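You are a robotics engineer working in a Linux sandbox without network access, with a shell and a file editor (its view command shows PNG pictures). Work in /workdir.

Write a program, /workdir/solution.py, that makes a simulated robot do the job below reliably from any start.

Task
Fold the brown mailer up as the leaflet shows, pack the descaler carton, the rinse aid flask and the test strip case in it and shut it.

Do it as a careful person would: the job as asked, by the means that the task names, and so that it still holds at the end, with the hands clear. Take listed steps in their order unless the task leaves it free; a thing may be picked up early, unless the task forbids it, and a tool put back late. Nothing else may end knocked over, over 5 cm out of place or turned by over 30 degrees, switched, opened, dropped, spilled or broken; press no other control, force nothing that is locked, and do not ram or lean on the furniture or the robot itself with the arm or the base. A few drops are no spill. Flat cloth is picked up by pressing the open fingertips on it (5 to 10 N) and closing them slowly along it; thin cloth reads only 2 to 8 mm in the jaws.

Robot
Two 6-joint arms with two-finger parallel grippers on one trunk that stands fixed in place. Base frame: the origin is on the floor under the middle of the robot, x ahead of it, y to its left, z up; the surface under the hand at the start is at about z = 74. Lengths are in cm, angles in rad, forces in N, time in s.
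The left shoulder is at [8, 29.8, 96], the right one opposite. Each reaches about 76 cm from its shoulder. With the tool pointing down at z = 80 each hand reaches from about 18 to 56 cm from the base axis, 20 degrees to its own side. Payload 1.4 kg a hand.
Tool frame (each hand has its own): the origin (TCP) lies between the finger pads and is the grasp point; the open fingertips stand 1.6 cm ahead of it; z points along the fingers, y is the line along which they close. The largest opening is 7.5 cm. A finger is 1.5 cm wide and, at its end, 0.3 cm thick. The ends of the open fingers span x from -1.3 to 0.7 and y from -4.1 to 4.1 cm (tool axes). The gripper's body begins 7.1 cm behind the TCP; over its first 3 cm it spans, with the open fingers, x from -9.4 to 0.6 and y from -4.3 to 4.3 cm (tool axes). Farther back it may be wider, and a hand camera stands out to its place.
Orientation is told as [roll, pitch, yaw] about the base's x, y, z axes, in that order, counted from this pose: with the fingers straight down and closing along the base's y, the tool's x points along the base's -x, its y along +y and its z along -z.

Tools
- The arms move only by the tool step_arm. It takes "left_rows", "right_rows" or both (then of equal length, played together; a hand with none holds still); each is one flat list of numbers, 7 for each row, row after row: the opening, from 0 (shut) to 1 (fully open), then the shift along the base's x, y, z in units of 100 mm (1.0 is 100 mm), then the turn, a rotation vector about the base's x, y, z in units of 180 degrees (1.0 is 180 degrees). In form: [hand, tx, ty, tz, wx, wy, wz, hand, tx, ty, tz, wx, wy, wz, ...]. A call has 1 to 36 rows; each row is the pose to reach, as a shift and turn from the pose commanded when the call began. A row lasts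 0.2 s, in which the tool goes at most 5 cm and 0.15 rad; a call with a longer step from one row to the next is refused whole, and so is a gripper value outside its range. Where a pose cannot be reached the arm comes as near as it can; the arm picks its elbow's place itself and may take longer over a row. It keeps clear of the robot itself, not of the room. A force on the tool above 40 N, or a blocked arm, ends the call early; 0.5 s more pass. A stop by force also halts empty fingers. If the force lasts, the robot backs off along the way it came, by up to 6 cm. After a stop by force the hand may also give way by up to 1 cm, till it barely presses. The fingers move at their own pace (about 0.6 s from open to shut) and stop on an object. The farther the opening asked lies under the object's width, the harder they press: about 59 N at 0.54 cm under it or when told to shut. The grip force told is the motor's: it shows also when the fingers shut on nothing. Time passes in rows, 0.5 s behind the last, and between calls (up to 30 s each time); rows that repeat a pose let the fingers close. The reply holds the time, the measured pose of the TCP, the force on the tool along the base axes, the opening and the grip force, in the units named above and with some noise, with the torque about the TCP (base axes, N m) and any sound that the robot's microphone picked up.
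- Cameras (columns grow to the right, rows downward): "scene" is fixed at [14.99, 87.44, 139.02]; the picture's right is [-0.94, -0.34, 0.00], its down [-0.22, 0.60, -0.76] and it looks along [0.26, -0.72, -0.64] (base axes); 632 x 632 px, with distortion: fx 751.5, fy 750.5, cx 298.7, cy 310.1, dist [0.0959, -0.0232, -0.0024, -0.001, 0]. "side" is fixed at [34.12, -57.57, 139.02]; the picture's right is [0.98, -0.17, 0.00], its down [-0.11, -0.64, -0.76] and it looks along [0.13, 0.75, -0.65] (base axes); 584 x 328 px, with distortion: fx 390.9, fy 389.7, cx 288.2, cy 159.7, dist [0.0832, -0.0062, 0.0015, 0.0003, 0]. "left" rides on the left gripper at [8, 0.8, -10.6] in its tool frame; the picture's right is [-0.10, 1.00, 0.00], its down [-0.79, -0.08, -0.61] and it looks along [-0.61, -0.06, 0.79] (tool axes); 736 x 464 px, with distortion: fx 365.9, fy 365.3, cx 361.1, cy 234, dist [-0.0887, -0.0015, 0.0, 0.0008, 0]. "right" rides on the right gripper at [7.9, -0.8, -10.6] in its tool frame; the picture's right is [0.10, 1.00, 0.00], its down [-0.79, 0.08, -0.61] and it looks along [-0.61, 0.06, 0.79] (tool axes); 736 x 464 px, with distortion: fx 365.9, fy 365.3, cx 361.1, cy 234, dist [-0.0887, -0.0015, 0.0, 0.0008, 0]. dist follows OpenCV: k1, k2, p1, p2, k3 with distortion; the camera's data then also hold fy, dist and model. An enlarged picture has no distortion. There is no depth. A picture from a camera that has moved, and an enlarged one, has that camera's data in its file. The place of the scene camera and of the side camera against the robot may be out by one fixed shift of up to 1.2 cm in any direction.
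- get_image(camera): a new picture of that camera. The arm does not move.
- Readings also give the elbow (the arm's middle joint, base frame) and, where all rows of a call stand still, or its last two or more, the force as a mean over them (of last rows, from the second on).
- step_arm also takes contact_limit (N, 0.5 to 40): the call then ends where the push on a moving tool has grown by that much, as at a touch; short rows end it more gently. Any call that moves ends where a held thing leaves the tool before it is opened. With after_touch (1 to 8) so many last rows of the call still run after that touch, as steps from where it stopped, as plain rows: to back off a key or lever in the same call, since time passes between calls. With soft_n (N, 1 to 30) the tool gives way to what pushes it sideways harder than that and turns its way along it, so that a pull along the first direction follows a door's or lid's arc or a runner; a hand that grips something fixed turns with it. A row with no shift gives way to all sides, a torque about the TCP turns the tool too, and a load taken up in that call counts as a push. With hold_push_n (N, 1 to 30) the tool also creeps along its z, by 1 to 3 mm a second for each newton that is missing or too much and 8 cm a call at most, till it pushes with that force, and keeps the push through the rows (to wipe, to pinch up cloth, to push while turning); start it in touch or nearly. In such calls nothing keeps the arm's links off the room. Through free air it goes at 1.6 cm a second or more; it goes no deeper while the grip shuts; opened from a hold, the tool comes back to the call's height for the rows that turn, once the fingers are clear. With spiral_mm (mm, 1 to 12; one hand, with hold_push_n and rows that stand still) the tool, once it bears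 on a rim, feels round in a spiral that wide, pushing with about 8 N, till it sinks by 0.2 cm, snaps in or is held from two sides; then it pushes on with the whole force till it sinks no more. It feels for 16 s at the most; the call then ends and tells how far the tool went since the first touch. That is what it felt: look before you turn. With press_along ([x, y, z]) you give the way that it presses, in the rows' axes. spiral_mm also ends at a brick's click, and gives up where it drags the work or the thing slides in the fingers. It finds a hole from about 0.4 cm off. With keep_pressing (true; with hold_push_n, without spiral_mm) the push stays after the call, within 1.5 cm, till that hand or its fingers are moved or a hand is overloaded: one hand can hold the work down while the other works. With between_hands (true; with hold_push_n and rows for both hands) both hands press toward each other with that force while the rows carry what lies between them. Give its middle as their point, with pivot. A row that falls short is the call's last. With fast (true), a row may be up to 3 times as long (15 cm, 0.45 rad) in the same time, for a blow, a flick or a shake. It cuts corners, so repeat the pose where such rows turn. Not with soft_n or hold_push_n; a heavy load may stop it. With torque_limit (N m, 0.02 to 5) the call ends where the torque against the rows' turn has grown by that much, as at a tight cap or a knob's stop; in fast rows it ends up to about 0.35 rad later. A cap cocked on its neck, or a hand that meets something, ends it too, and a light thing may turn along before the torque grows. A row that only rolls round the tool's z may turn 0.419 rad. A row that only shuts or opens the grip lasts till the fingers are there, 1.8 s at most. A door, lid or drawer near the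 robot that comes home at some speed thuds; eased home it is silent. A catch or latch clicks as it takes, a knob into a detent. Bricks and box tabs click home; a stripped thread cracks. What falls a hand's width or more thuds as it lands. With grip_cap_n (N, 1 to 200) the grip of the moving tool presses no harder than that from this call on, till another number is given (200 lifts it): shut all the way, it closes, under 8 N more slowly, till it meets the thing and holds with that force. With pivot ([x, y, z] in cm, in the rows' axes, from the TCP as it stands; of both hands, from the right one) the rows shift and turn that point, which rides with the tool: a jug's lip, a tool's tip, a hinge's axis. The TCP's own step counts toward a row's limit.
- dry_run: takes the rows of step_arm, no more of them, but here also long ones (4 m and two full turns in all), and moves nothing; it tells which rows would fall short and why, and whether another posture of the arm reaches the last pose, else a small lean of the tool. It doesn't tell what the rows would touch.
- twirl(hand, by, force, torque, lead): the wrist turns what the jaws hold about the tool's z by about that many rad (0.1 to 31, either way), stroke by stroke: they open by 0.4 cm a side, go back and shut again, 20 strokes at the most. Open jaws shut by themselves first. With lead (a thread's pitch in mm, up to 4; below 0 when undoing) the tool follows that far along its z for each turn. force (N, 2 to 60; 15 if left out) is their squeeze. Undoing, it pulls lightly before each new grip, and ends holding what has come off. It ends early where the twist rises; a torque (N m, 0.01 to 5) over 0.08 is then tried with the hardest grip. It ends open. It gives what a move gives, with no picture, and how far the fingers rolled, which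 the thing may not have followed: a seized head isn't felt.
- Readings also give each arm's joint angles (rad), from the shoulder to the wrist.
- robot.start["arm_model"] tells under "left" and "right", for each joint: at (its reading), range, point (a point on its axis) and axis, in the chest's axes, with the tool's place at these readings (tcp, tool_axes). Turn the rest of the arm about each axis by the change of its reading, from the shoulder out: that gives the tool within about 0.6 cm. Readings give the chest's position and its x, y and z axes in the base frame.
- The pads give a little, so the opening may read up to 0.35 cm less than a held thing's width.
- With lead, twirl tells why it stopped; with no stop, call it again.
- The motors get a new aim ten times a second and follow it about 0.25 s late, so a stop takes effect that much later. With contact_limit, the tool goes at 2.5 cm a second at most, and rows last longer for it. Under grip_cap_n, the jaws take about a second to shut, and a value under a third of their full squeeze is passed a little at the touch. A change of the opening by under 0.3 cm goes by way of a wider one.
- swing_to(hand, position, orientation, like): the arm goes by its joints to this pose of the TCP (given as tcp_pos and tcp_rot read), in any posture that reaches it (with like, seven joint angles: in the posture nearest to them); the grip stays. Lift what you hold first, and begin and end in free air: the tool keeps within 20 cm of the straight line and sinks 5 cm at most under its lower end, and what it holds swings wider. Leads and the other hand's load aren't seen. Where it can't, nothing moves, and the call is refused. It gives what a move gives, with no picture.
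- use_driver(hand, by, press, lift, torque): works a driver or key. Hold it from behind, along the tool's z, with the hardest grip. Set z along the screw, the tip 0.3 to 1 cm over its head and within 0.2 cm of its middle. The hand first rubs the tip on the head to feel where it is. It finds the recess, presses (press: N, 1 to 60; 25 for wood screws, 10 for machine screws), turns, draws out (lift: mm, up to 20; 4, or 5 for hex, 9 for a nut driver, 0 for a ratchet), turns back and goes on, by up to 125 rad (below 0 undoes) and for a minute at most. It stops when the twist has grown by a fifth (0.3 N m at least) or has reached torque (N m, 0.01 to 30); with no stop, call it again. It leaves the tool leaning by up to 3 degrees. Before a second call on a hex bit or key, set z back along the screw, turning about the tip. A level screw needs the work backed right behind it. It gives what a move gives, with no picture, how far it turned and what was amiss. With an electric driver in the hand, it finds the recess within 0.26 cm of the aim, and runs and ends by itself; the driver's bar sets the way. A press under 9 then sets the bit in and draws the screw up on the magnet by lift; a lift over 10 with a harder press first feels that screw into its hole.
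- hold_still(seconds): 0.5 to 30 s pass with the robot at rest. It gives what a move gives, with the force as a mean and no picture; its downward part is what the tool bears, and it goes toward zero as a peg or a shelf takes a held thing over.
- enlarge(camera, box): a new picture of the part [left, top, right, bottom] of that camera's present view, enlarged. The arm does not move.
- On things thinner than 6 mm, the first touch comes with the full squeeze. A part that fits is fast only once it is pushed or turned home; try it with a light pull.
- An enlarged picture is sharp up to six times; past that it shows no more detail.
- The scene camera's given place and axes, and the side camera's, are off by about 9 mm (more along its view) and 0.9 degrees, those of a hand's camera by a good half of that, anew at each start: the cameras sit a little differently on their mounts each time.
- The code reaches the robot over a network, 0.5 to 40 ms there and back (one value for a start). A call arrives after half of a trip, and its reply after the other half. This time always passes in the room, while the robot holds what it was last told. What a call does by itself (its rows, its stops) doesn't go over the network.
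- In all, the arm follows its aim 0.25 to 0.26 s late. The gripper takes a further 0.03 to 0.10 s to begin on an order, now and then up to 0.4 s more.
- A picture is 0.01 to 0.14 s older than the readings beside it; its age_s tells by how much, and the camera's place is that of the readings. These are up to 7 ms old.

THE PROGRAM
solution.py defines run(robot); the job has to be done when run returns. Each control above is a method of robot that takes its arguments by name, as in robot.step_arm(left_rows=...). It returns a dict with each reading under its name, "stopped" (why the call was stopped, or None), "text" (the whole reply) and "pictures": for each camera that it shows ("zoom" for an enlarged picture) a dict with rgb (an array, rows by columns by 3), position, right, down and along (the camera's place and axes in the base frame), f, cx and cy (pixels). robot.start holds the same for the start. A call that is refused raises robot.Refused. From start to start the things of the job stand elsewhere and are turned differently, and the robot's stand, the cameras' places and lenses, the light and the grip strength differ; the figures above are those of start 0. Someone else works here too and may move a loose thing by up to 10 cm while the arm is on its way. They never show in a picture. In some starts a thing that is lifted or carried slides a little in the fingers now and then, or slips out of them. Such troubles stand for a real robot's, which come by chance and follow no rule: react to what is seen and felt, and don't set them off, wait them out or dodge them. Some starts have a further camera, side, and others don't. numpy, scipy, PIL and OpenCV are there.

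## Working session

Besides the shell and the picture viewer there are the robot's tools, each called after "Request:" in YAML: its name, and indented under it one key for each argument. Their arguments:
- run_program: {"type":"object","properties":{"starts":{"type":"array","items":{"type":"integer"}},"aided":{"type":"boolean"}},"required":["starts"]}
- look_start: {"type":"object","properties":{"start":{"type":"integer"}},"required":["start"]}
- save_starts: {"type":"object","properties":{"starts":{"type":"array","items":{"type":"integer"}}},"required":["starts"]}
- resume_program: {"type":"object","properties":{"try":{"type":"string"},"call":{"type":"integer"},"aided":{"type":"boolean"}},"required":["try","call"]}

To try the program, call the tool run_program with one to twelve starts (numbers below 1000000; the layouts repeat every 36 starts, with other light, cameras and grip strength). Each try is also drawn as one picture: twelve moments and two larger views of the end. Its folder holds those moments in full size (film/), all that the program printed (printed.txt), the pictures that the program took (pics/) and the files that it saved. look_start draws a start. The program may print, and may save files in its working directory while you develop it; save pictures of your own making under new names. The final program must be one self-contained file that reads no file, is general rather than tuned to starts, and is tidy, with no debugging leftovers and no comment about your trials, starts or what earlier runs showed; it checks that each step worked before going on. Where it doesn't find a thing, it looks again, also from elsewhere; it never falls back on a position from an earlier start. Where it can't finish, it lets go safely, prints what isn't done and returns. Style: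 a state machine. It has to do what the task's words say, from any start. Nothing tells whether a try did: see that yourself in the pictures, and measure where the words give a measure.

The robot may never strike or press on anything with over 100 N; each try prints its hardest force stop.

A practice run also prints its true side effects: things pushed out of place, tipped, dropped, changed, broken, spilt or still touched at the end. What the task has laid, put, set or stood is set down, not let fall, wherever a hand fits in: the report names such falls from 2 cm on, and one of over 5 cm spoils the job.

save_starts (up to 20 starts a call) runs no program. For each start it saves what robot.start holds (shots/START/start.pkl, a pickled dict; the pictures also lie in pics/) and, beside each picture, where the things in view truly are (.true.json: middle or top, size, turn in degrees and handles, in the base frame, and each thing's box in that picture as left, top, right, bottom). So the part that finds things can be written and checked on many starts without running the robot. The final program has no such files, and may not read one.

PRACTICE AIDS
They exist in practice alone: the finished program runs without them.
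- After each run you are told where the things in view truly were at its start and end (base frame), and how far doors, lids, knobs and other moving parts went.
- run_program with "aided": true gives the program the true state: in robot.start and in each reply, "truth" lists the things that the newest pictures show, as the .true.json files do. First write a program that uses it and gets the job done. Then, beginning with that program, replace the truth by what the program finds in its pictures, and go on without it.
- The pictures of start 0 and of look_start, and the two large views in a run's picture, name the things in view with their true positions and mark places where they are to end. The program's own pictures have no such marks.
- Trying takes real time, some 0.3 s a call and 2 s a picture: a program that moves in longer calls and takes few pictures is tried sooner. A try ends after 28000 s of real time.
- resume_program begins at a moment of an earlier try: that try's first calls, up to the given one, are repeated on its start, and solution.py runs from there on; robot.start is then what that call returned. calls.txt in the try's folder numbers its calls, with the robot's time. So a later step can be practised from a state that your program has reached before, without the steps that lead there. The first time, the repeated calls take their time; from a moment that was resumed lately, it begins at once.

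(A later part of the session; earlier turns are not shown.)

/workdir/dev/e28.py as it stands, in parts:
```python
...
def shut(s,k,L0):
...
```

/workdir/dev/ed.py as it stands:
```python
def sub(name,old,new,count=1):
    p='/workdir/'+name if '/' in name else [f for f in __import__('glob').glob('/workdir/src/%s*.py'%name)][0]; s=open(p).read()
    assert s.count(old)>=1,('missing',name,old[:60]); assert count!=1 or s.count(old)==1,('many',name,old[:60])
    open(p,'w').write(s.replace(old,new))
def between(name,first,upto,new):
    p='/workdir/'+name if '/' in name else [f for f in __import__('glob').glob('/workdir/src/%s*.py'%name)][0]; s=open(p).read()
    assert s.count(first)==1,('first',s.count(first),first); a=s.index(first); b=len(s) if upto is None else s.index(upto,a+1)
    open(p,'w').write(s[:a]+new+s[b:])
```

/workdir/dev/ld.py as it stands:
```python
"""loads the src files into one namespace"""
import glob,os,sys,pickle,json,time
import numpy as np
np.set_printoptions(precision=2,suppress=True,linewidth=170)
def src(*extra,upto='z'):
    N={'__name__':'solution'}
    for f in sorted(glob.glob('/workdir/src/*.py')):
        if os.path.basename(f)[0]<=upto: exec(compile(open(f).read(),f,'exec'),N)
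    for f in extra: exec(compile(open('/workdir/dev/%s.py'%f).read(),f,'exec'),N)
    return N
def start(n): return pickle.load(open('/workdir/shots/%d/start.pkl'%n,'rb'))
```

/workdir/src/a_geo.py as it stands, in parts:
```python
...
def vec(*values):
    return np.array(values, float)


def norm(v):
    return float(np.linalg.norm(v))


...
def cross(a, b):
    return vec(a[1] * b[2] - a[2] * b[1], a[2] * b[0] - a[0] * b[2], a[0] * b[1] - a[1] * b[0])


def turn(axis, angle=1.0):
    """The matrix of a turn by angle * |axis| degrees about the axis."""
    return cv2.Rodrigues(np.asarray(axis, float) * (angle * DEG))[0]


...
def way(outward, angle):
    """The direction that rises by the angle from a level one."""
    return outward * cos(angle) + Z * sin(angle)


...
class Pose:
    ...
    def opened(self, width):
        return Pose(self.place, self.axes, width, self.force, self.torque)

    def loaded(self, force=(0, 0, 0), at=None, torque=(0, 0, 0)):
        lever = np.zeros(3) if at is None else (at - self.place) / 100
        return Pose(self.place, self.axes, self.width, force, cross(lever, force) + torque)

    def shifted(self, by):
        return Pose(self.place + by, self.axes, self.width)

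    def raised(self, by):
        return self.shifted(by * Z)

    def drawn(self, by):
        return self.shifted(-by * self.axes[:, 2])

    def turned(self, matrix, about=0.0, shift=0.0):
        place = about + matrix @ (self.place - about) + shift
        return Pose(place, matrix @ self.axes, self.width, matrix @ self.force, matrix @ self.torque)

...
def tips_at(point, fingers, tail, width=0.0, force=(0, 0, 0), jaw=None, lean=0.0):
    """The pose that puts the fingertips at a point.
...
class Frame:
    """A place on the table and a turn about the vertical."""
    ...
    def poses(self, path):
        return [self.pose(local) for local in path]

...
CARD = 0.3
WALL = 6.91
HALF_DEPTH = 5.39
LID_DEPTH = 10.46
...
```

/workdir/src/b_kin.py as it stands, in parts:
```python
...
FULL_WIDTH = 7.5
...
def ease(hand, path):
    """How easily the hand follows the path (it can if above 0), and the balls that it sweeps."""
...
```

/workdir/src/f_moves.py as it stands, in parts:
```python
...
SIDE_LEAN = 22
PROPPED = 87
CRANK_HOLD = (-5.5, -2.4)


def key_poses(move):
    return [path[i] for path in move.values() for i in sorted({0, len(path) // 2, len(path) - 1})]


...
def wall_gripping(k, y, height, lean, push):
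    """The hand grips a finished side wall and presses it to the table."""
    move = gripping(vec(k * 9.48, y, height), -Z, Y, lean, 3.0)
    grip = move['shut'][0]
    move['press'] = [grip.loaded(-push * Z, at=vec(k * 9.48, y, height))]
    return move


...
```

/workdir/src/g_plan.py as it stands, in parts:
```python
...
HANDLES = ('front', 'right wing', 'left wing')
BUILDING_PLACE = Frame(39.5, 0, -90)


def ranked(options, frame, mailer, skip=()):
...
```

View /workdir/runs/070_start7/film.png

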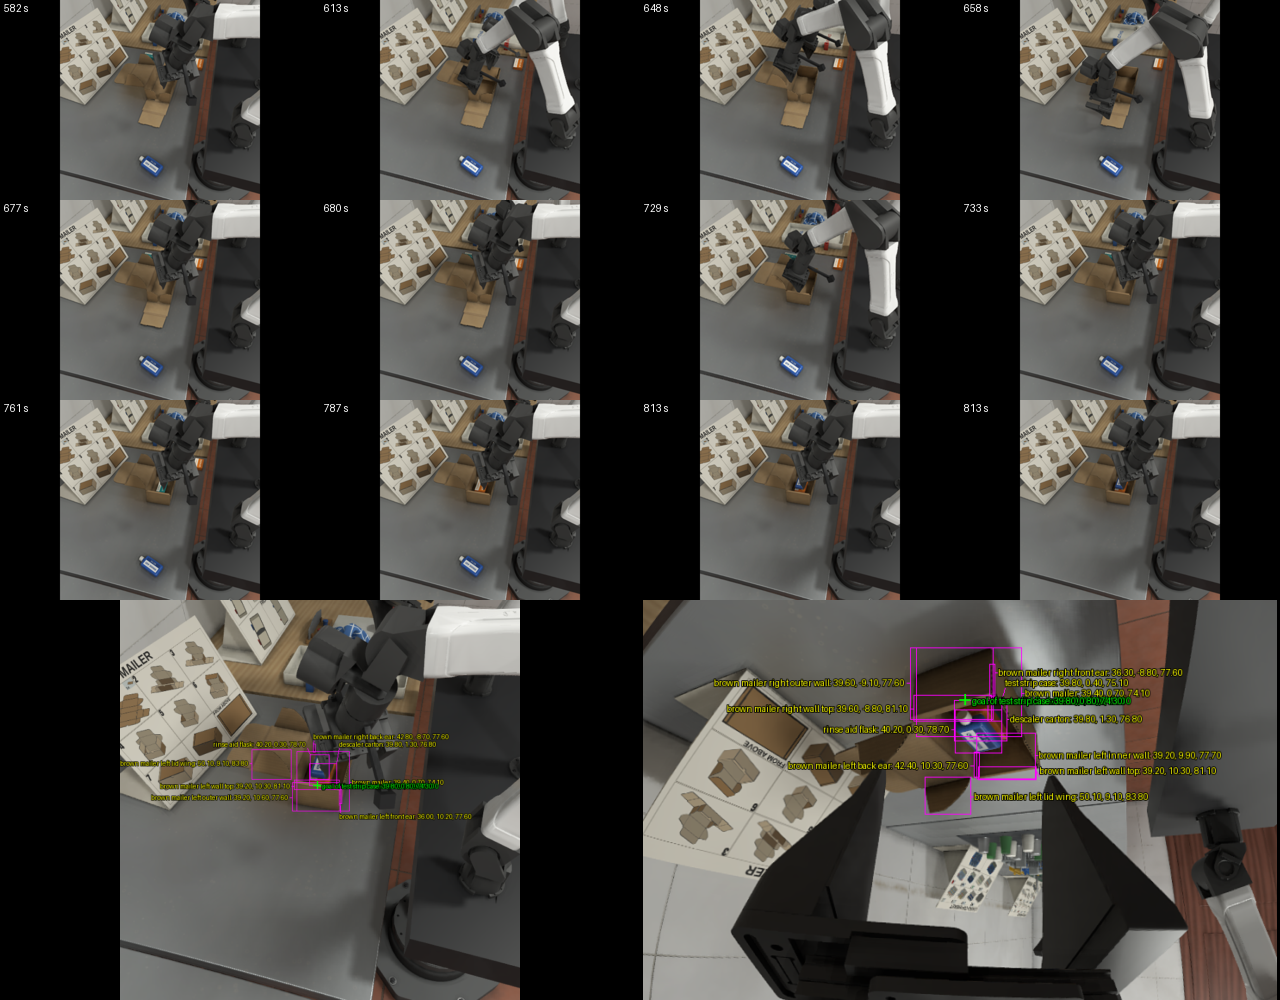

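```bash
cd /workdir; for r in 054 055 056; do echo == $r; cut -c1-150 runs/$r*/printed.txt | sed 's/  */ /g' | grep -v "^ *$" | head -48; done; sed -n 1,145p src/b_kin.py
```

```text
== 054
resumed corner 696.4 696.4
carried t702 [36.8, -4.9, 74.2] y-100.0 t0 BW=91 FW=86 LBE=90 LFE=90 LIW=97 LLW=102 LOW=90 LWT=83 L=-86 RIW=90 RWT=90 | e [ 0. -0.1 -0.03] w [-0.
astride t709 [36.7, -4.9, 74.2] -100.0 0 L-86 K0 FW86 lw102 rw92 e [-0.5 0.1 -0.1] F [ 1. -3. 2.]
gripped t710 [36.7, -4.9, 74.3] -99.0 1 L-88 K1 FW86 lw102 rw92 e [-0.3 -0.1 0.1] F [-1. 3. 0.]
tw -78 25 t712 [36.7, -5.0, 74.3] -99.0 1 L-74 K20 FW86 lw102 rw92 e [-0.5 -0. -1.2] F [-2. 0. 1.]
tw -70 55 t714 [36.7, -5.0, 74.3] -99.0 1 L-72 K57 FW86 lw102 rw92 e [-0.2 -0.2 -0.4] F [0. 0. 1.]
tw -55 80 t716 [36.6, -5.0, 74.3] -100.0 1 L-59 K85 FW86 lw102 rw92 e [-0.2 -0. -0.1] F [2. 3. 1.]
tw -38 88 t717 [36.6, -4.9, 74.3] -100.0 1 L-44 K95 FW86 lw102 rw92 e [-0.3 -0.3 0.2] F [ 5. 1. -0.]
tw -20 70 t724 [36.6, -4.8, 74.3] -100.0 1 L-25 K76 FW86 lw102 rw92 e [-0.2 -0.1 -0.1] F [4. 2. 0.]
tw -3 55 t726 [35.5, -4.7, 74.3] -105.0 1 L-25 K77 FW86 lw103 rw92 e [-0.8 -1.3 0.4] F [ 4. 9. -3.]
tw -35 52 t728 [36.1, -4.8, 74.3] -101.0 1 L-44 K61 FW86 lw102 rw92 e [-0.3 -0.2 0.3] F [ 3. -2. 1.]
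free t730 [36.1, -4.8, 74.2] -101.0 0 L-55 K54 FW86 lw102 rw92 e [-0.7 -0. -0.8] F [-1. -1. -0.]
behind t741 [36.1, -4.8, 74.2] -101.0 0 L-55 K54 FW86 lw102 rw92 e [-0.6 0.3 -0.1] F [ 2. -3. -0.]
v -38 66 t743 [36.1, -4.8, 74.2] -101.0 0 L-33 K70 FW86 lw102 rw92 e [-0.5 0.6 0.4] F [-3. 4. 2.]
v -33 80 t744 [36.1, -4.8, 74.2] -101.0 0 L-27 K79 FW86 lw102 rw92 e [-0.5 0.2 0.3] F [ 3. -2. 1.]
v -28 90 t745 [36.1, -4.8, 74.1] -101.0 0 L-25 K100 FW86 lw102 rw92 e [-0.5 -0.1 0.8] F [ 4. -1. 4.]
alone t751 [35.2, -4.5, 74.1] -105.0 0 L-26 K101 FW86 lw102 rw92 e [-0.8 0.8 1. ] F [ 2. -0. 4.]
v -10 92 t752 [35.2, -4.5, 74.1] -105.0 0 L-0 K103 FW86 lw102 rw92 e [-0.5 1.4 1.2] F [-2. 0. 4.]
v 10 92 t754 [36.3, -5.8, 74.1] -103.0 0 L28 K82 FW86 lw102 rw92 e [-1.2 1.3 1.1] F [-3. 3. 2.]
v 25 92 t755 [37.0, -5.9, 74.1] -103.0 0 L42 K76 FW86 lw102 rw92 e [-1.1 0.4 1.1] F [-3. 2. 2.]
v 35 92 t756 [37.5, -5.9, 74.1] -102.0 0 L52 K74 FW86 lw102 rw92 e [-0.8 -0.2 1.1] F [-3. 2. 1.]
p 36 94 5.9 t757 [37.7, -5.7, 74.1] -102.0 0 L52 K65 FW86 lw102 rw92 e [-0.5 0.1 0.7] F [-3. 4. 1.]
p 37 102 5.5 t758 [37.0, -5.8, 74.1] -102.0 0 L54 K65 FW86 lw102 rw92 e [-0.7 0.9 0.5] F [-2. 2. 0.]
p 38 112 5.0 t759 [37.0, -5.8, 74.1] -102.0 0 L59 K66 FW86 lw102 rw92 e [-0.8 1.4 0.6] F [-2. 2. 2.]
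p 46 113 5.0 t760 [37.1, -5.9, 74.1] -102.0 0 L64 K66 FW86 lw102 rw92 e [-0.8 1.1 0.5] F [-3. 2. 1.]
p 54 113 5.1 t761 [37.4, -5.9, 74.1] -102.0 0 L71 K66 FW86 lw102 rw92 e [-0.7 0.8 0.6] F [-3. 0. 1.]
p 62 110 5.4 t763 [37.7, -5.9, 74.1] -103.0 0 L75 K66 FW86 lw102 rw92 e [-0.5 0.5 0.3] F [-2. 1. 1.]
p 68 107 5.8 t764 [38.2, -5.7, 74.1] -103.0 0 L76 K66 FW86 lw102 rw92 e [-0.1 0.1 -0.1] F [ 0. -0. 2.]
== 055
resumed creased 729.9 729.9
behind t740 [36.1, -4.8, 74.2] -101.0 0 L-55 K54 FW86 lw102 rw92 e [-0.8 0.2 0. ] F [ 1. -1. 1.]
v -46 62 t742 [36.1, -4.8, 74.2] -101.0 0 L-42 K63 FW86 lw102 rw92 e [-0.7 0.2 -0.1] F [-4. 4. 2.]
 r 4.4 off 1.1 left e [0. 0.5 0.1] [1. 0. 3.]
v -38 70 t743 [36.1, -4.8, 74.2] -101.0 0 L-32 K66 FW86 lw102 rw92 e [-0.7 0.4 0.1] F [1. 0. 0.]
 r 4.2 off 0.5 left e [0. 0.5 0.1] [-0. 0. 4.]
v -33 80 t744 [36.1, -4.8, 74.2] -101.0 0 L-26 K85 FW86 lw102 rw92 e [-0.7 0.7 0.7] F [ 4. -1. 1.]
 r 3.9 off 0.5 left e [-0. 0.5 0.1] [0. 0. 3.]
v -30 90 t746 [36.1, -4.8, 74.1] -101.0 0 L-25 K97 FW86 lw102 rw92 e [-0.8 0.3 0.8] F [ 4. -1. 2.]
 r 4.0 off 0.4 left e [0. 0.5 0.1] [-1. -0. 5.]
alone t749 [36.0, -4.7, 74.1] -101.0 0 L-21 K98 FW86 lw102 rw92 e [-0.7 1. 0.9] F [ 2. -2. 3.]
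v -15 92 t750 [36.0, -4.7, 74.1] -101.0 0 L0 K95 FW86 lw102 rw92 e [-0.7 1.6 1.2] F [-4. 2. 2.]
 r 3.8 off 0.4 left e [1.2 2. 1.1] [ 1. 2. -1.]
v 5 94 t752 [36.7, -5.3, 74.1] -98.0 0 L24 K80 FW86 lw102 rw92 e [-1.3 1.2 1.1] F [-4. 3. 1.]
 r 3.8 off 0.5 left e [1.2 2.1 1.2] [ 1. 2. -1.]
stop t760 [33.8, -10.3, 74.1] -113.0 0 L26 K76 FW86 lw106 rw92 e [ 0.4 1.2 -1. ] F [-5. 0. 7.]
s 12 105 t761 [34.0, -11.0, 74.1] -110.0 0 L31 K90 FW86 lw106 rw92 e [-1.9 2.1 0.5] F [-2. -2. 4.]
 r 2.3 off 0.3 left e [ 0.1 1. -1.2] [-2. 7. 3.]
s 20 114 t762 [34.2, -11.1, 74.2] -109.0 0 L40 K106 FW86 lw106 rw92 e [-1.8 1.9 0.5] F [ 0. -3. 5.]
 r 2.1 off 0.2 left e [ 0.1 1.1 -1.1] [-3. 7. 4.]
s 30 114 t763 [34.5, -11.5, 74.2] -106.0 0 L51 K115 FW86 lw106 rw92 e [-1.5 1.2 1.2] F [-0. -2. 4.]
 r 2.5 off 0.1 left e [ 0.1 1.1 -1.1] [-3. 7. 4.]
s 40 114 t764 [34.5, -11.5, 74.1] -106.0 0 L57 K115 FW86 lw106 rw92 e [-1.1 0.7 0.8] F [-1. -2. 3.]
 r 2.7 off -0.1 left e [ 0.1 1.2 -1.2] [-3. 6. 4.]
s 48 114 t764 [34.5, -11.5, 74.1] -106.0 0 L63 K115 FW86 lw106 rw92 e [-0.7 0.5 0.7] F [-1. -5. 2.]
 r 3.0 off -0.2 left e [ 0.1 1.3 -1.1] [-4. 5. 5.]
s 55 114 t765 [34.5, -11.5, 74.1] -106.0 0 L68 K115 FW86 lw106 rw92 e [-0.5 0.3 0.3] F [-2. -5. 1.]
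 r 3.1 off -0.2 left e [ 0.1 1.3 -1.2] [-4. 9. 5.]
s 62 113 t766 [34.5, -11.5, 74.1] -106.0 0 L73 K115 FW86 lw106 rw92 e [-0.2 0.1 0.2] F [-1. -6. 1.]
 r 3.4 off -0.2 left e [ 0.1 1.3 -1.2] [-3. 7. 5.]
== 056
resumed entered 766.4 766.4
heel t770 [34.4, -14.4, 74.1] -93.0 0 L76 K97 FW84 lw102 rw92 e [ 1.1 -0.2 0.2] F [-4. 1. 2.]
off t771 [33.8, -14.6, 74.1] -93.0 0 L85 K93 FW84 lw102 rw92 e [ 0.5 -0.7 0.8] F [ 1. -1. 4.]
clear t773 [33.1, -15.7, 74.1] -107.0 0 L91 K88 FW84 lw102 rw92 e [-0.2 0.1 1. ] F [1. 1. 2.]
down 10 t775 [31.4, -18.8, 74.1] -108.0 0 L93 K86 FW84 lw102 rw92 e [0.4 0.5 0.7] F [-5. 0. 6.]
down 13 t776 [31.4, -18.8, 74.1] -108.0 0 L93 K86 FW84 lw102 rw92 e [0.5 0.5 0.3] F [-0. -4. 20.]
down 20 t777 [31.4, -18.8, 74.1] -108.0 0 L93 K86 FW84 lw102 rw92 e [0.4 0.5 0.5] F [-2. -3. 24.]
held t788 [31.4, -18.8, 74.1] -108.0 0 L93 K86 FW84 lw102 rw92 e [0.4 0.5 0.5] F [-2. -2. 24.]
up 0.0 t789 [31.4, -18.8, 74.1] -108.0 0 L93 K86 FW84 lw102 rw92 e [0.3 0.3 0.2] F [-2. -3. 8.]
up 0.5 t790 [31.4, -18.9, 74.1] -108.0 0 L93 K86 FW84 lw102 rw92 e [-0.3 0.3 0.6] F [-2. 0. -1.]
up 1.0 t791 [31.4, -18.9, 74.1] -108.0 0 L93 K86 FW84 lw102 rw92 e [-0.5 0.4 0.4] F [-1. -0. -0.]
up 2.0 t792 [31.4, -18.9, 74.1] -108.0 0 L93 K86 FW84 lw102 rw92 e [-0.2 0.3 0.4] F [-1. -1. -3.]
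up 4.0 t792 [31.4, -18.9, 74.1] -108.0 0 L93 K86 FW84 lw102 rw92 e [-0.2 0.2 0.2] F [ 0. -0. -0.]
up 8.0 t794 [31.4, -18.9, 74.1] -108.0 0 L93 K86 FW84 lw102 rw92 e [-0.4 0.3 0.3] F [ 0. 0. -1.]
shut t802 [31.4, -18.9, 74.1] -108.0 0 L93 K86 FW84 lw102 rw92 e [-0.9 0.6 0.2] F [-1. -1. -0.]
later t823 [31.4, -18.9, 74.1] -108.0 0 L93 K86 FW84 lw102 rw92 e [-0.9 0.5 -0.1] F [ 1. 1. -2.]
# ---------------------------------------------------------------- kinematics

LOWER = vec(-2.58, -1.53, 0.04, -1.535, 0.04, -2.058)
UPPER = vec(3.01, 2.05, 3.05, 1.535, 3.10, 2.058)
UPPER_ARM, FOREARM, WRIST = 26.4, np.hypot(24.5, 6.0), 7.4
ELBOW_SET = np.arctan2(6.0, 24.5)
WRIST_TO_TCP = vec(4.4, 0, 16.63)
STIFFNESS = vec(80, 80, 80, 10, 10, 10)
LARGEST_GIVE = 0.195
FULL_WIDTH = 7.5


def arm_base(hand):
    return vec(6, -30 * SIGN[hand], 96)


def wrist_axes(swing, pitch, tilt):
    return turn(Z, swing / DEG) @ turn(Y, pitch / DEG) @ turn(X, tilt / DEG) @ DOWN


def joints_for(hand, pose):
    """The six joint angles that give the pose, or None if it is too far away."""
    k = SIGN[hand]
    wrist = pose.place - pose.axes @ WRIST_TO_TCP - arm_base(hand)
    swing = np.arctan2(wrist[1], wrist[0])
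    ahead, fingers = vec(np.cos(swing), np.sin(swing), 0), pose.axes[:, 2]
    tilt = np.arcsin(max(-1.0, min(1.0, ahead[0] * fingers[1] - ahead[1] * fingers[0])))
    pitch = np.arctan2(-(fingers @ ahead), -fingers[2])
    out = np.hypot(wrist[0], wrist[1]) - 2 + WRIST * np.sin(pitch)
    up = wrist[2] + WRIST * np.cos(pitch)
    span = np.hypot(out, up)
    spread = (span ** 2 + UPPER_ARM ** 2 - FOREARM ** 2) / (2 * span * UPPER_ARM)
    if abs(spread) > 1:
        return None
    shoulder = np.arctan2(out, up) - np.arccos(spread)
    forearm = np.arctan2(out - UPPER_ARM * np.sin(shoulder), up - UPPER_ARM * np.cos(shoulder))
    elbow = (forearm + ELBOW_SET - shoulder) % (2 * np.pi)
    roll = wrist_axes(swing, pitch, tilt).T @ pose.axes[:, 0]
    return vec(k * swing, shoulder, elbow, pitch + np.pi - shoulder - elbow,
               np.pi / 2 - k * tilt, k * np.arctan2(roll[1], roll[0]))


def arm_points(hand, q):
    """Shoulder, elbow, end of the forearm and wrist, and a function for directions in the arm's plane."""
    ahead = vec(np.cos(q[0]), SIGN[hand] * np.sin(q[0]), 0)

    def direction(angle):
        return ahead * np.sin(angle) + Z * np.cos(angle)

    shoulder = arm_base(hand) + 2 * ahead
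    elbow = shoulder + UPPER_ARM * direction(q[1])
    fore = elbow + FOREARM * direction(q[1] + q[2] - ELBOW_SET)
    return shoulder, elbow, fore, fore + WRIST * direction(q[1] + q[2] + q[3]), direction


def pose_at(hand, q, width=0.0):
    k = SIGN[hand]
    axes = wrist_axes(k * q[0], q[1] + q[2] + q[3] - np.pi, k * (np.pi / 2 - q[4])) @ turn(Z, k * q[5] / DEG)
    return Pose(arm_points(hand, q)[3] + axes @ WRIST_TO_TCP, axes, width)


def joint_torques(hand, q, pose):
    """The joint torques that exert the pose's force and torque."""
    k = SIGN[hand]
    shoulder, elbow, fore, wrist, direction = arm_points(hand, q)
    across = cross(Z, direction(np.pi / 2))
    tilt_axis = -k * direction(q[1] + q[2] + q[3] - np.pi / 2)
    joints = ((arm_base(hand), k * Z), (shoulder, across), (elbow, across), (fore, across),
              (wrist, tilt_axis), (wrist, k * pose.axes[:, 2]))
    return vec(*(axis @ (cross((pose.place - point) / 100, pose.force) + pose.torque) for point, axis in joints))


def joint_room(q):
    """How far the joints are from their limits, and the arm from being stretched out."""
    if q is None:
        return -9.0
    return min((q - LOWER).min(), (UPPER - q).min(), (q[2] - ELBOW_SET - 0.3) / 2)


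FINGER_BALLS = np.array([(-0.2, 0.2, 0.7, 0.9), (-1.2, 0.3, -1.7, 1.8), (-1.4, 0.9, -4.6, 2.2),
                         (-5, 0.7, -5, 1.8), (-8, 0.3, -6, 1.5)])
BODY_BALLS = np.array([(x, y, -8, 2.0) for x in (-1, -7.8) for y in (-2.8, 0, 2.8)]
                      + [(-4.4, y, -8.8, 2.2) for y in (-3.4, 3.4)]
                      + [(-4.4, 0, z, 3.3) for z in (-11.5, -15.5, -19)]
                      + [(1, 0, -13, 1), (4.5, 0, -12.5, 1), (8.5, 0, -11.3, 1.9)])
FINGERS = 2 * len(FINGER_BALLS)
SHOULDERS = np.array([(7, y, 95, 6.5) for y in (-30, 30)])


def balls(hand, pose, q=None):
    """Rows (x, y, z, radius) of balls that fill the fingers, the hand and the arm."""
    q = joints_for(hand, pose) if q is None else q
    finger = FINGER_BALLS + (0, pose.width / 2, 0, 0)
    tool = np.vstack([finger, finger * (1, -1, 1, 1), BODY_BALLS])
    tool[:, :3] = pose.place + tool[:, :3] @ pose.axes.T
    shoulder, elbow, fore, wrist, direction = arm_points(hand, q)
    knee = elbow + 6 * direction(q[1] + q[2] - np.pi / 2)
    arm = [(*(wrist + 4.5 * direction(q[1] + q[2] + q[3] - np.pi / 2)), 3.8), (*fore, 4.6)]
    arm += [(*(knee + (fore - knee) * part), 4.0) for part in (0.82, 0.65, 0.45, 0.25, 0.05)]
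    arm += [(*(shoulder + (elbow - shoulder) * part), 4.6) for part in (1.0, 0.75, 0.5)]
    return np.vstack([tool, arm])


def gap(these, those):
    return (cdist(these[:, :3], those[:, :3]) - these[:, None, 3] - those[None, :, 3]).min()


def platform_room(body):
    """The clearance of a hand and its forearm from the robot's stand, and of the hand from the shoulders and the trunk."""
    low, hand = body[:-3], body[:FINGERS + len(BODY_BALLS)]
    return min((np.hypot(np.maximum(low[:, 0] - 15, 0), np.maximum(low[:, 2] - 89, 0)) - low[:, 3]).min(),
               gap(hand, SHOULDERS), (hand[:, 0] - hand[:, 3]).min() - 2)


def table_room(body):
    return (body[FINGERS:, 2] - body[FINGERS:, 3]).min() - TABLE


def ease(hand, path):
    """How easily the hand follows the path (it can if above 0), and the balls that it sweeps."""
    worst, swept = 1.0, []
    for pose in path:
        q = joints_for(hand, pose)
        worst = min(worst, (joint_room(q) - 0.03) / 0.25)
        if worst < 0:
            return worst - 1, None
        swept.append(balls(hand, pose, q))
        worst = min(worst, (min(platform_room(swept[-1]), table_room(swept[-1])) - 0.8) / 3)
        if norm(pose.force) > 5:
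            give = joint_torques(hand, q, pose) / STIFFNESS
            ordered = np.clip(q + give, LOWER, UPPER)
            order = balls(hand, pose_at(hand, ordered, pose.width), ordered)
            worst = min(worst, (platform_room(order) - 0.5) / 2)
            if norm(pose.force) > 13:
                worst = min(worst, (LARGEST_GIVE - np.abs(give).max()) / 0.04)
    return worst, np.vstack(swept)


def joint_path(hand, start, goal):
    """The poses on the way from one pose to another when all joints move evenly."""
    first, last = joints_for(hand, start), joints_for(hand, goal)
    count = int(max(np.abs(last - first).max() / 0.11, norm(goal.place - start.place) / 3.5)) + 1
    return [pose_at(hand, first + (last - first) * (i + 1) / count, goal.width) for i in range(count)]
```

```bash
cd /workdir
cat >> src/f_moves.py <<'E'


def lid_point(wall, lid, tuck=0, radius=0, out=0):
    """A point on the tuck flap, or with a radius below 0 on the lid; `lid` is 0 where it lies open and 180 where it is shut."""
    hinge = vec(0, HALF_DEPTH, CARD / 2) + WALL * way(Y, wall)
    return hinge + LID_DEPTH * way(Y, lid) + radius * way(Y, lid + tuck) + out * way(Y, lid + tuck - 90)


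def tuck_creasing(wall, rest, tail, lean):
    """The jaws take the tuck flap by its free edge and bend it square."""
    def at(lid, tuck, width=0.0, effort=0.0):
        pose = tips_at(lid_point(wall, lid, tuck, 3.7), -way(Y, max(LOWEST_SLOPE, lid + tuck)), tail, width, lean=lean)
        return pose.loaded(-0.6 * effort * way(Y, lid + 90), at=lid_point(wall, lid), torque=0.2 * effort * X)

    first, last = at(rest, 0, 5), at(rest + 17, 52, 3)
    return {'over': [first.shifted(4.5 * way(Y, rest)).raised(4)],
            'down': [first.shifted(4.5 * way(Y, rest)), first],
            'shut': [at(rest + 3, 10, 2.5), at(rest + 5, 17)],
            'fold': [at(rest + more, tuck, 0, effort) for more, tuck, effort in ((12, 40, 0.7), (20, 65, 0.9), (30, 88, 1))],
            'back': [at(rest + 24, 70, 0, 0.5), last.opened(0)],
            'leave': [last, last, last.drawn(6)]}


def corner_pinching(wall, rest, tuck_rest, tail, lean):
    """One fingertip bends the tuck flap in till it meets the wings, and the other closes on the lid behind it."""
    def at(lid, tuck, spare, effort, out=CARD / 2):
        slope = max(LOWEST_SLOPE, lid + tuck / 2 - 90)
        point, back, outside = lid_point(wall, lid, tuck, 4.6, out), way(Y, slope - 90), way(Y, lid - 90)
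        span = (lid_point(wall, lid, out=CARD / 2) - point) @ outside / max(0.05, back @ outside)
        pose = tips_at(point, -way(Y, slope), tail, min(FULL_WIDTH, span + spare), jaw=-back, lean=lean)
        return pose.loaded(effort * lid_push(wall, lid, point), at=point)

    top = max(68, rest + 25)
    first = at(rest, tuck_rest, 1, 0, 1.0)
    bend = [at(rest + (top - rest) * part, tuck_rest + (112 - tuck_rest) * more, 0.4, more)
            for part, more in ((0.3, 0.2), (0.58, 0.48), (0.82, 0.76), (1, 1))]
    pinch = at(top, 115, 0, 1)
    return {'over': [first.drawn(5)], 'down': [first], 'fold': bend, 'shut': [pinch.opened(pinch.width - 2)],
            'swing': lid_swinging(wall, pinch, top, TUCKED_IN), 'leave': lid_heeling(wall, 6, 0, pinch.width, tail, lean)['press']}


def lid_push(wall, lid, point):
    """A force at a point that bends the lid's crease and holds the box down."""
    lever = point - lid_point(wall, 0, radius=-LID_DEPTH)
    lever[0] = 0
    return (20 * cross(X, lever) / norm(lever) - np.interp(lid, (100, 156), (3.5, 0.5)) * lever) / norm(lever)


def lid_swinging(wall, pinch, start, end):
    """The path on which a hand that pinches the lid's corner turns it from one angle to another."""
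    hinge = lid_point(wall, 0, radius=-LID_DEPTH)
    path = []
    for lid in np.linspace(start, end, int(abs(end - start) / 12) + 2)[1:]:
        pose = pinch.turned(turn(X, lid - start), hinge)
        tips = pose.place + 1.6 * pose.axes[:, 2]
        path.append(pose.loaded(lid_push(wall, lid, tips), at=tips))
    return path


def lid_heeling(wall, radius, x, width, tail, lean):
    """The finger on the lid keeps pressing, the one on the tuck flap lifts off, and the lid goes home."""
    def at(lid, slope, width, push, out=CARD / 2):
        point = lid_point(wall, lid, 0, radius - LID_DEPTH, out) + x * X
        return tips_at(point, -way(Y, slope), tail, width, -push * Z, Y, lean)

    return {'lift': [at(TUCKED_IN, 118, width + 0.4, 5), at(TUCKED_IN + 2, 104, width + 1, 6), at(TUCKED_IN + 6, 92, FULL_WIDTH, 7)],
            'press': [at(171, 90, FULL_WIDTH, 10), at(180, 90, FULL_WIDTH, 14), at(181, 90, FULL_WIDTH, 20)],
            'leave': [at(180, 90, FULL_WIDTH, 0, out) for out in (0.3, 2, 8)]}
E
sim/run - <<'E'
from ed import *
sub('f',"PROPPED = 87\n","PROPPED = 87\nLOWEST_SLOPE = 27\nTUCKED_IN = 156\n")
sub('g',"BUILDING_PLACE = Frame(39.5, 0, -90)\n","BUILDING_PLACE = Frame(39.5, 0, -90)\nSHUTTING_PLACE = Frame(38, -6, 0)\n")
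E
cat > /tmp/t2.py <<'E'
from ld import *
N=src('hooks'); globals().update(N)
for x,y,yaw in [(34,-4,0),(38,-4,0),(38,-10,0),(42,-4,0),(42,-10,0),(38,-6,-15),(38,-6,15),(38,-12,15)]:
    F=Frame(x,y,yaw); out=[]
    hold=[round(ease('right',F.poses(key_poses(wall_gripping(k,-2.3,4.9,42,6))))[0],1) for k in (1,-1)]
    for t in (1,-1):
        for lean in (-12,0,12,24):
            a=ease('left',F.poses(key_poses(tuck_creasing(86,4,t*X,lean))))[0]
            b=ease('left',F.poses(key_poses(corner_pinching(86,20,50,t*X,lean))))[0]
            out.append('%d/%d:%.1f,%.1f'%(t,lean,a,b))
    print((x,y,yaw),hold,*out)
E
sim/run /tmp/t2.py; cat sim/st.py
```

```text
(34, -4, 0) [1.0, 1.0] 1/-12:-2.9,-1.2 1/0:-1.9,-37.1 1/12:-1.0,-37.1 1/24:0.8,-37.1 -1/-12:-4.7,-5.0 -1/0:-3.2,-3.5 -1/12:-2.3,-2.5 -1/24:-1.8,-2.0
(38, -4, 0) [1.0, 1.0] 1/-12:-37.1,-1.0 1/0:-2.7,-37.1 1/12:-1.3,-37.1 1/24:0.8,-37.1 -1/-12:-5.1,-5.4 -1/0:-3.5,-3.7 -1/12:-2.5,-2.7 -1/24:-1.9,-2.1
(38, -10, 0) [1.0, 1.0] 1/-12:-1.1,-37.1 1/0:-37.1,-37.1 1/12:-37.1,-1.5 1/24:-1.3,-37.1 -1/-12:-3.8,-3.5 -1/0:-5.2,-5.4 -1/12:-3.6,-3.8 -1/24:-2.6,-2.8
(42, -4, 0) [1.0, 1.0] 1/-12:-1.3,-1.6 1/0:-37.1,-37.1 1/12:-2.0,-37.1 1/24:0.7,-37.1 -1/-12:-5.4,-5.3 -1/0:-3.7,-3.9 -1/12:-2.6,-2.8 -1/24:-2.0,-2.4
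(42, -10, 0) [1.0, 1.0] 1/-12:-37.1,-37.1 1/0:-37.1,-37.1 1/12:-37.1,-37.1 1/24:-37.1,-37.1 -1/-12:-3.8,-3.6 -1/0:-5.3,-5.4 -1/12:-3.6,-3.8 -1/24:-2.6,-2.8
(38, -6, -15) [1.0, 1.0] 1/-12:-37.1,-37.1 1/0:-1.5,-1.6 1/12:0.0,-37.1 1/24:1.0,-37.1 -1/-12:-3.7,-3.9 -1/0:-2.6,-2.7 -1/12:-2.0,-2.3 -1/24:-3.4,-4.4
(38, -6, 15) [1.0, 1.0] 1/-12:-37.1,-37.1 1/0:-37.1,-37.1 1/12:-2.3,-37.1 1/24:-1.0,-37.1 -1/-12:-2.5,-2.1 -1/0:-4.3,-3.9 -1/12:-4.6,-4.9 -1/24:-3.2,-3.4
(38, -12, 15) [1.0, np.float64(0.6)] 1/-12:-37.1,-37.1 1/0:-37.1,-37.1 1/12:-37.1,-37.1 1/24:-1.0,-1.3 -1/-12:-1.3,-1.2 -1/0:-2.0,-1.8 -1/12:-3.8,-3.6 -1/24:-5.0,-5.2
"""stage(name, ...) -> (S, job): the offline model in a prepared state"""
from off import *
import model
HANDS=('left','right')
def angles(name):
    a={}
    if name!='flat': a.update({'front wall':85,'right lid wing':102,'left lid wing':102})
    if name in('back','ears','side','built'): a.update({'back wall':(77,86),'lid':-83,'right lid wing':96})
    if name in('ears','side','built'):
        for h in HANDS: a.update({h+' front ear':90,h+' back ear':88})
    for h in {'side':['right'],'built':HANDS}.get(name,[]):
        a.update({'back wall':(90,86),h+' back ear':90,h+' outer wall':(90,53),h+' wall top':(90,58),h+' inner wall':(90,65)})
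    return a
def stage(N,name,c=(39.5,0),yaw=-90,log='/dev/stdout',noise=None,more={},**k):
    items={}
    if name=='built': model.ITEMS['descaler carton']=((8.5,5,1.8),0.15,'.9 .4 .1 1'); items={'descaler carton':(c[0],c[1],yaw)}
    S=Sim(c,yaw,items,**k)
    if items: S.d.qpos[S.m.jnt_qposadr[S.m.body('descaler_carton').jntadr[0]]+2]+=0.0032
    S.set_angles({**angles(name),**more}); sides={'side':['right'],'built':HANDS}.get(name,[])
    for h in sides: S.d.eq_active[S.m.equality(h+'_latch').id]=1
    j=N['job'](S,0,log,noise); j.locked=set(sides)
    for h in HANDS: j.restart(h,7.5)
    j.look(()); j.park_both()
    return S,j
```

```bash
cd /workdir; cat > /tmp/t2.py <<'E'
from ld import *
N=src('hooks'); globals().update(N)
O=[(t,l) for t in (1,-1) for l in (-15,0,12,24,35)]
A={o:key_poses(tuck_creasing(86,4,o[0]*X,o[1])) for o in O}; B={o:key_poses(corner_pinching(86,20,50,o[0]*X,o[1])) for o in O}
H=[key_poses(wall_gripping(k,-2.3,4.9,42,6)) for k in (1,-1)]
for yaw in (-30,-15,0,15,30,45):
  for x in (30,35,40):
    out=[]
    for y in (-2,4,10,16):
        F=Frame(x,y,yaw)
        h=[ease('right',F.poses(p))[0] for p in H]
        a=max((ease('left',F.poses(A[o]))[0],o) for o in O); b=max((ease('left',F.poses(B[o]))[0],o) for o in O)
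        out.append('%2d:'%y+(' h%.1f,%.1f a%.1f%s b%.1f%s'%(*h,*a,*b)).replace(' ','',0) if min(a[0],b[0])>-1.3 else '%2d: -'%y)
    print(yaw,x,' | '.join(out))
E
sim/run /tmp/t2.py
```

```text
-30 30 -2: - |  4: h1.0,-1.9 a1.0(1, 35) b-1.2(1, 24) | 10: h1.0,-1.9 a-1.2(1, 35) b-1.2(1, 35) | 16: -
-30 35 -2: h1.0,-1.5 a1.0(1, 35) b0.4(1, 24) |  4: h1.0,-1.5 a0.9(1, 35) b-0.6(1, 35) | 10: - | 16: -
-30 40 -2: h1.0,1.0 a1.0(1, 35) b0.5(1, 35) |  4: h1.0,1.0 a0.2(1, 35) b0.2(1, 35) | 10: - | 16: -
-15 30 -2: h1.0,-1.8 a1.0(1, 35) b-1.1(1, 0) |  4: h1.0,-1.8 a1.0(1, 35) b0.2(1, 12) | 10: h1.0,-1.8 a1.0(1, 35) b-1.1(-1, -15) | 16: h1.0,-1.8 a0.0(1, 35) b-1.1(1, 35)
-15 35 -2: h1.0,0.9 a1.0(1, 35) b0.7(1, 24) |  4: h1.0,0.9 a1.0(1, 35) b0.8(1, 24) | 10: h1.0,0.9 a1.0(1, 35) b0.0(1, 24) | 16: h1.0,0.9 a0.0(1, 35) b-1.0(1, 35)
-15 40 -2: h1.0,1.0 a1.0(1, 35) b1.0(1, 35) |  4: h1.0,1.0 a1.0(1, 35) b1.0(1, 35) | 10: h1.0,1.0 a1.0(1, 35) b0.8(1, 35) | 16: h1.0,1.0 a-1.1(1, 35) b-1.0(1, 35)
0 30 -2: h1.0,-1.2 a0.3(1, 12) b-1.1(1, 24) |  4: h1.0,-1.2 a0.6(1, 12) b0.1(1, 12) | 10: h1.0,-1.2 a0.5(1, 12) b0.3(1, 12) | 16: h1.0,-1.2 a-1.1(1, 24) b-1.0(-1, -15)
0 35 -2: h1.0,1.0 a1.0(1, 24) b0.2(1, 35) |  4: h1.0,1.0 a1.0(1, 35) b0.8(1, 24) | 10: h1.0,1.0 a1.0(1, 24) b1.0(1, 24) | 16: h1.0,1.0 a1.0(1, 35) b0.3(1, 24)
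0 40 -2: h1.0,1.0 a1.0(1, 35) b-1.1(1, 35) |  4: h1.0,1.0 a1.0(1, 35) b1.0(1, 35) | 10: h0.9,1.0 a1.0(1, 35) b1.0(1, 35) | 16: h0.0,1.0 a1.0(1, 35) b1.0(1, 35)
15 30 -2: - |  4: - | 10: h1.0,0.3 a-1.1(1, 12) b-1.0(-1, 12) | 16: h0.9,0.4 a-1.1(1, 12) b-1.0(1, 24)
15 35 -2: h1.0,1.0 a-1.0(1, 12) b-1.1(1, 12) |  4: h1.0,1.0 a-1.0(1, 12) b-1.1(1, 12) | 10: h0.8,1.0 a-1.0(1, 12) b0.0(1, 12) | 16: h-1.0,1.0 a-1.0(1, 0) b0.3(1, 12)
15 40 -2: h0.6,1.0 a0.0(1, 24) b-1.2(1, 35) |  4: h0.2,1.0 a0.6(1, 24) b0.0(1, 35) | 10: h-37.1,1.0 a0.7(1, 12) b0.4(1, 24) | 16: h-37.1,1.0 a0.9(1, 12) b0.7(1, 24)
30 30 -2: h1.0,1.0 a-1.3(1, 12) b-1.1(1, 12) |  4: h1.0,1.0 a-1.1(-1, 35) b-1.0(-1, 12) | 10: - | 16: h-37.1,1.0 a-1.0(-1, 24) b-1.0(-1, 12)
30 35 -2: - |  4: - | 10: h-37.1,1.0 a-1.1(-1, 12) b-1.0(-1, -15) | 16: h-37.1,1.0 a-1.0(-1, 24) b-1.0(1, 12)
30 40 -2: h-37.1,0.6 a-1.0(1, 12) b-1.1(1, -15) |  4: h-37.1,1.0 a-1.1(1, 24) b-1.2(1, 24) | 10: h-37.1,1.0 a-1.1(1, 12) b-1.1(1, 35) | 16: h-37.1,1.0 a-1.1(1, 12) b-1.1(1, -15)
45 30 -2: h0.1,-1.4 a-1.2(-1, 12) b-1.0(-1, 12) |  4: - | 10: - | 16: -
45 35 -2: - |  4: h-37.1,0.2 a-1.2(1, 12) b-1.0(1, 12) | 10: h-37.1,0.8 a-1.1(-1, 35) b-1.3(-1, 24) | 16: -
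45 40 -2: - |  4: - | 10: h-37.1,0.5 a-1.3(1, 24) b-1.1(1, 24) | 16: -
```

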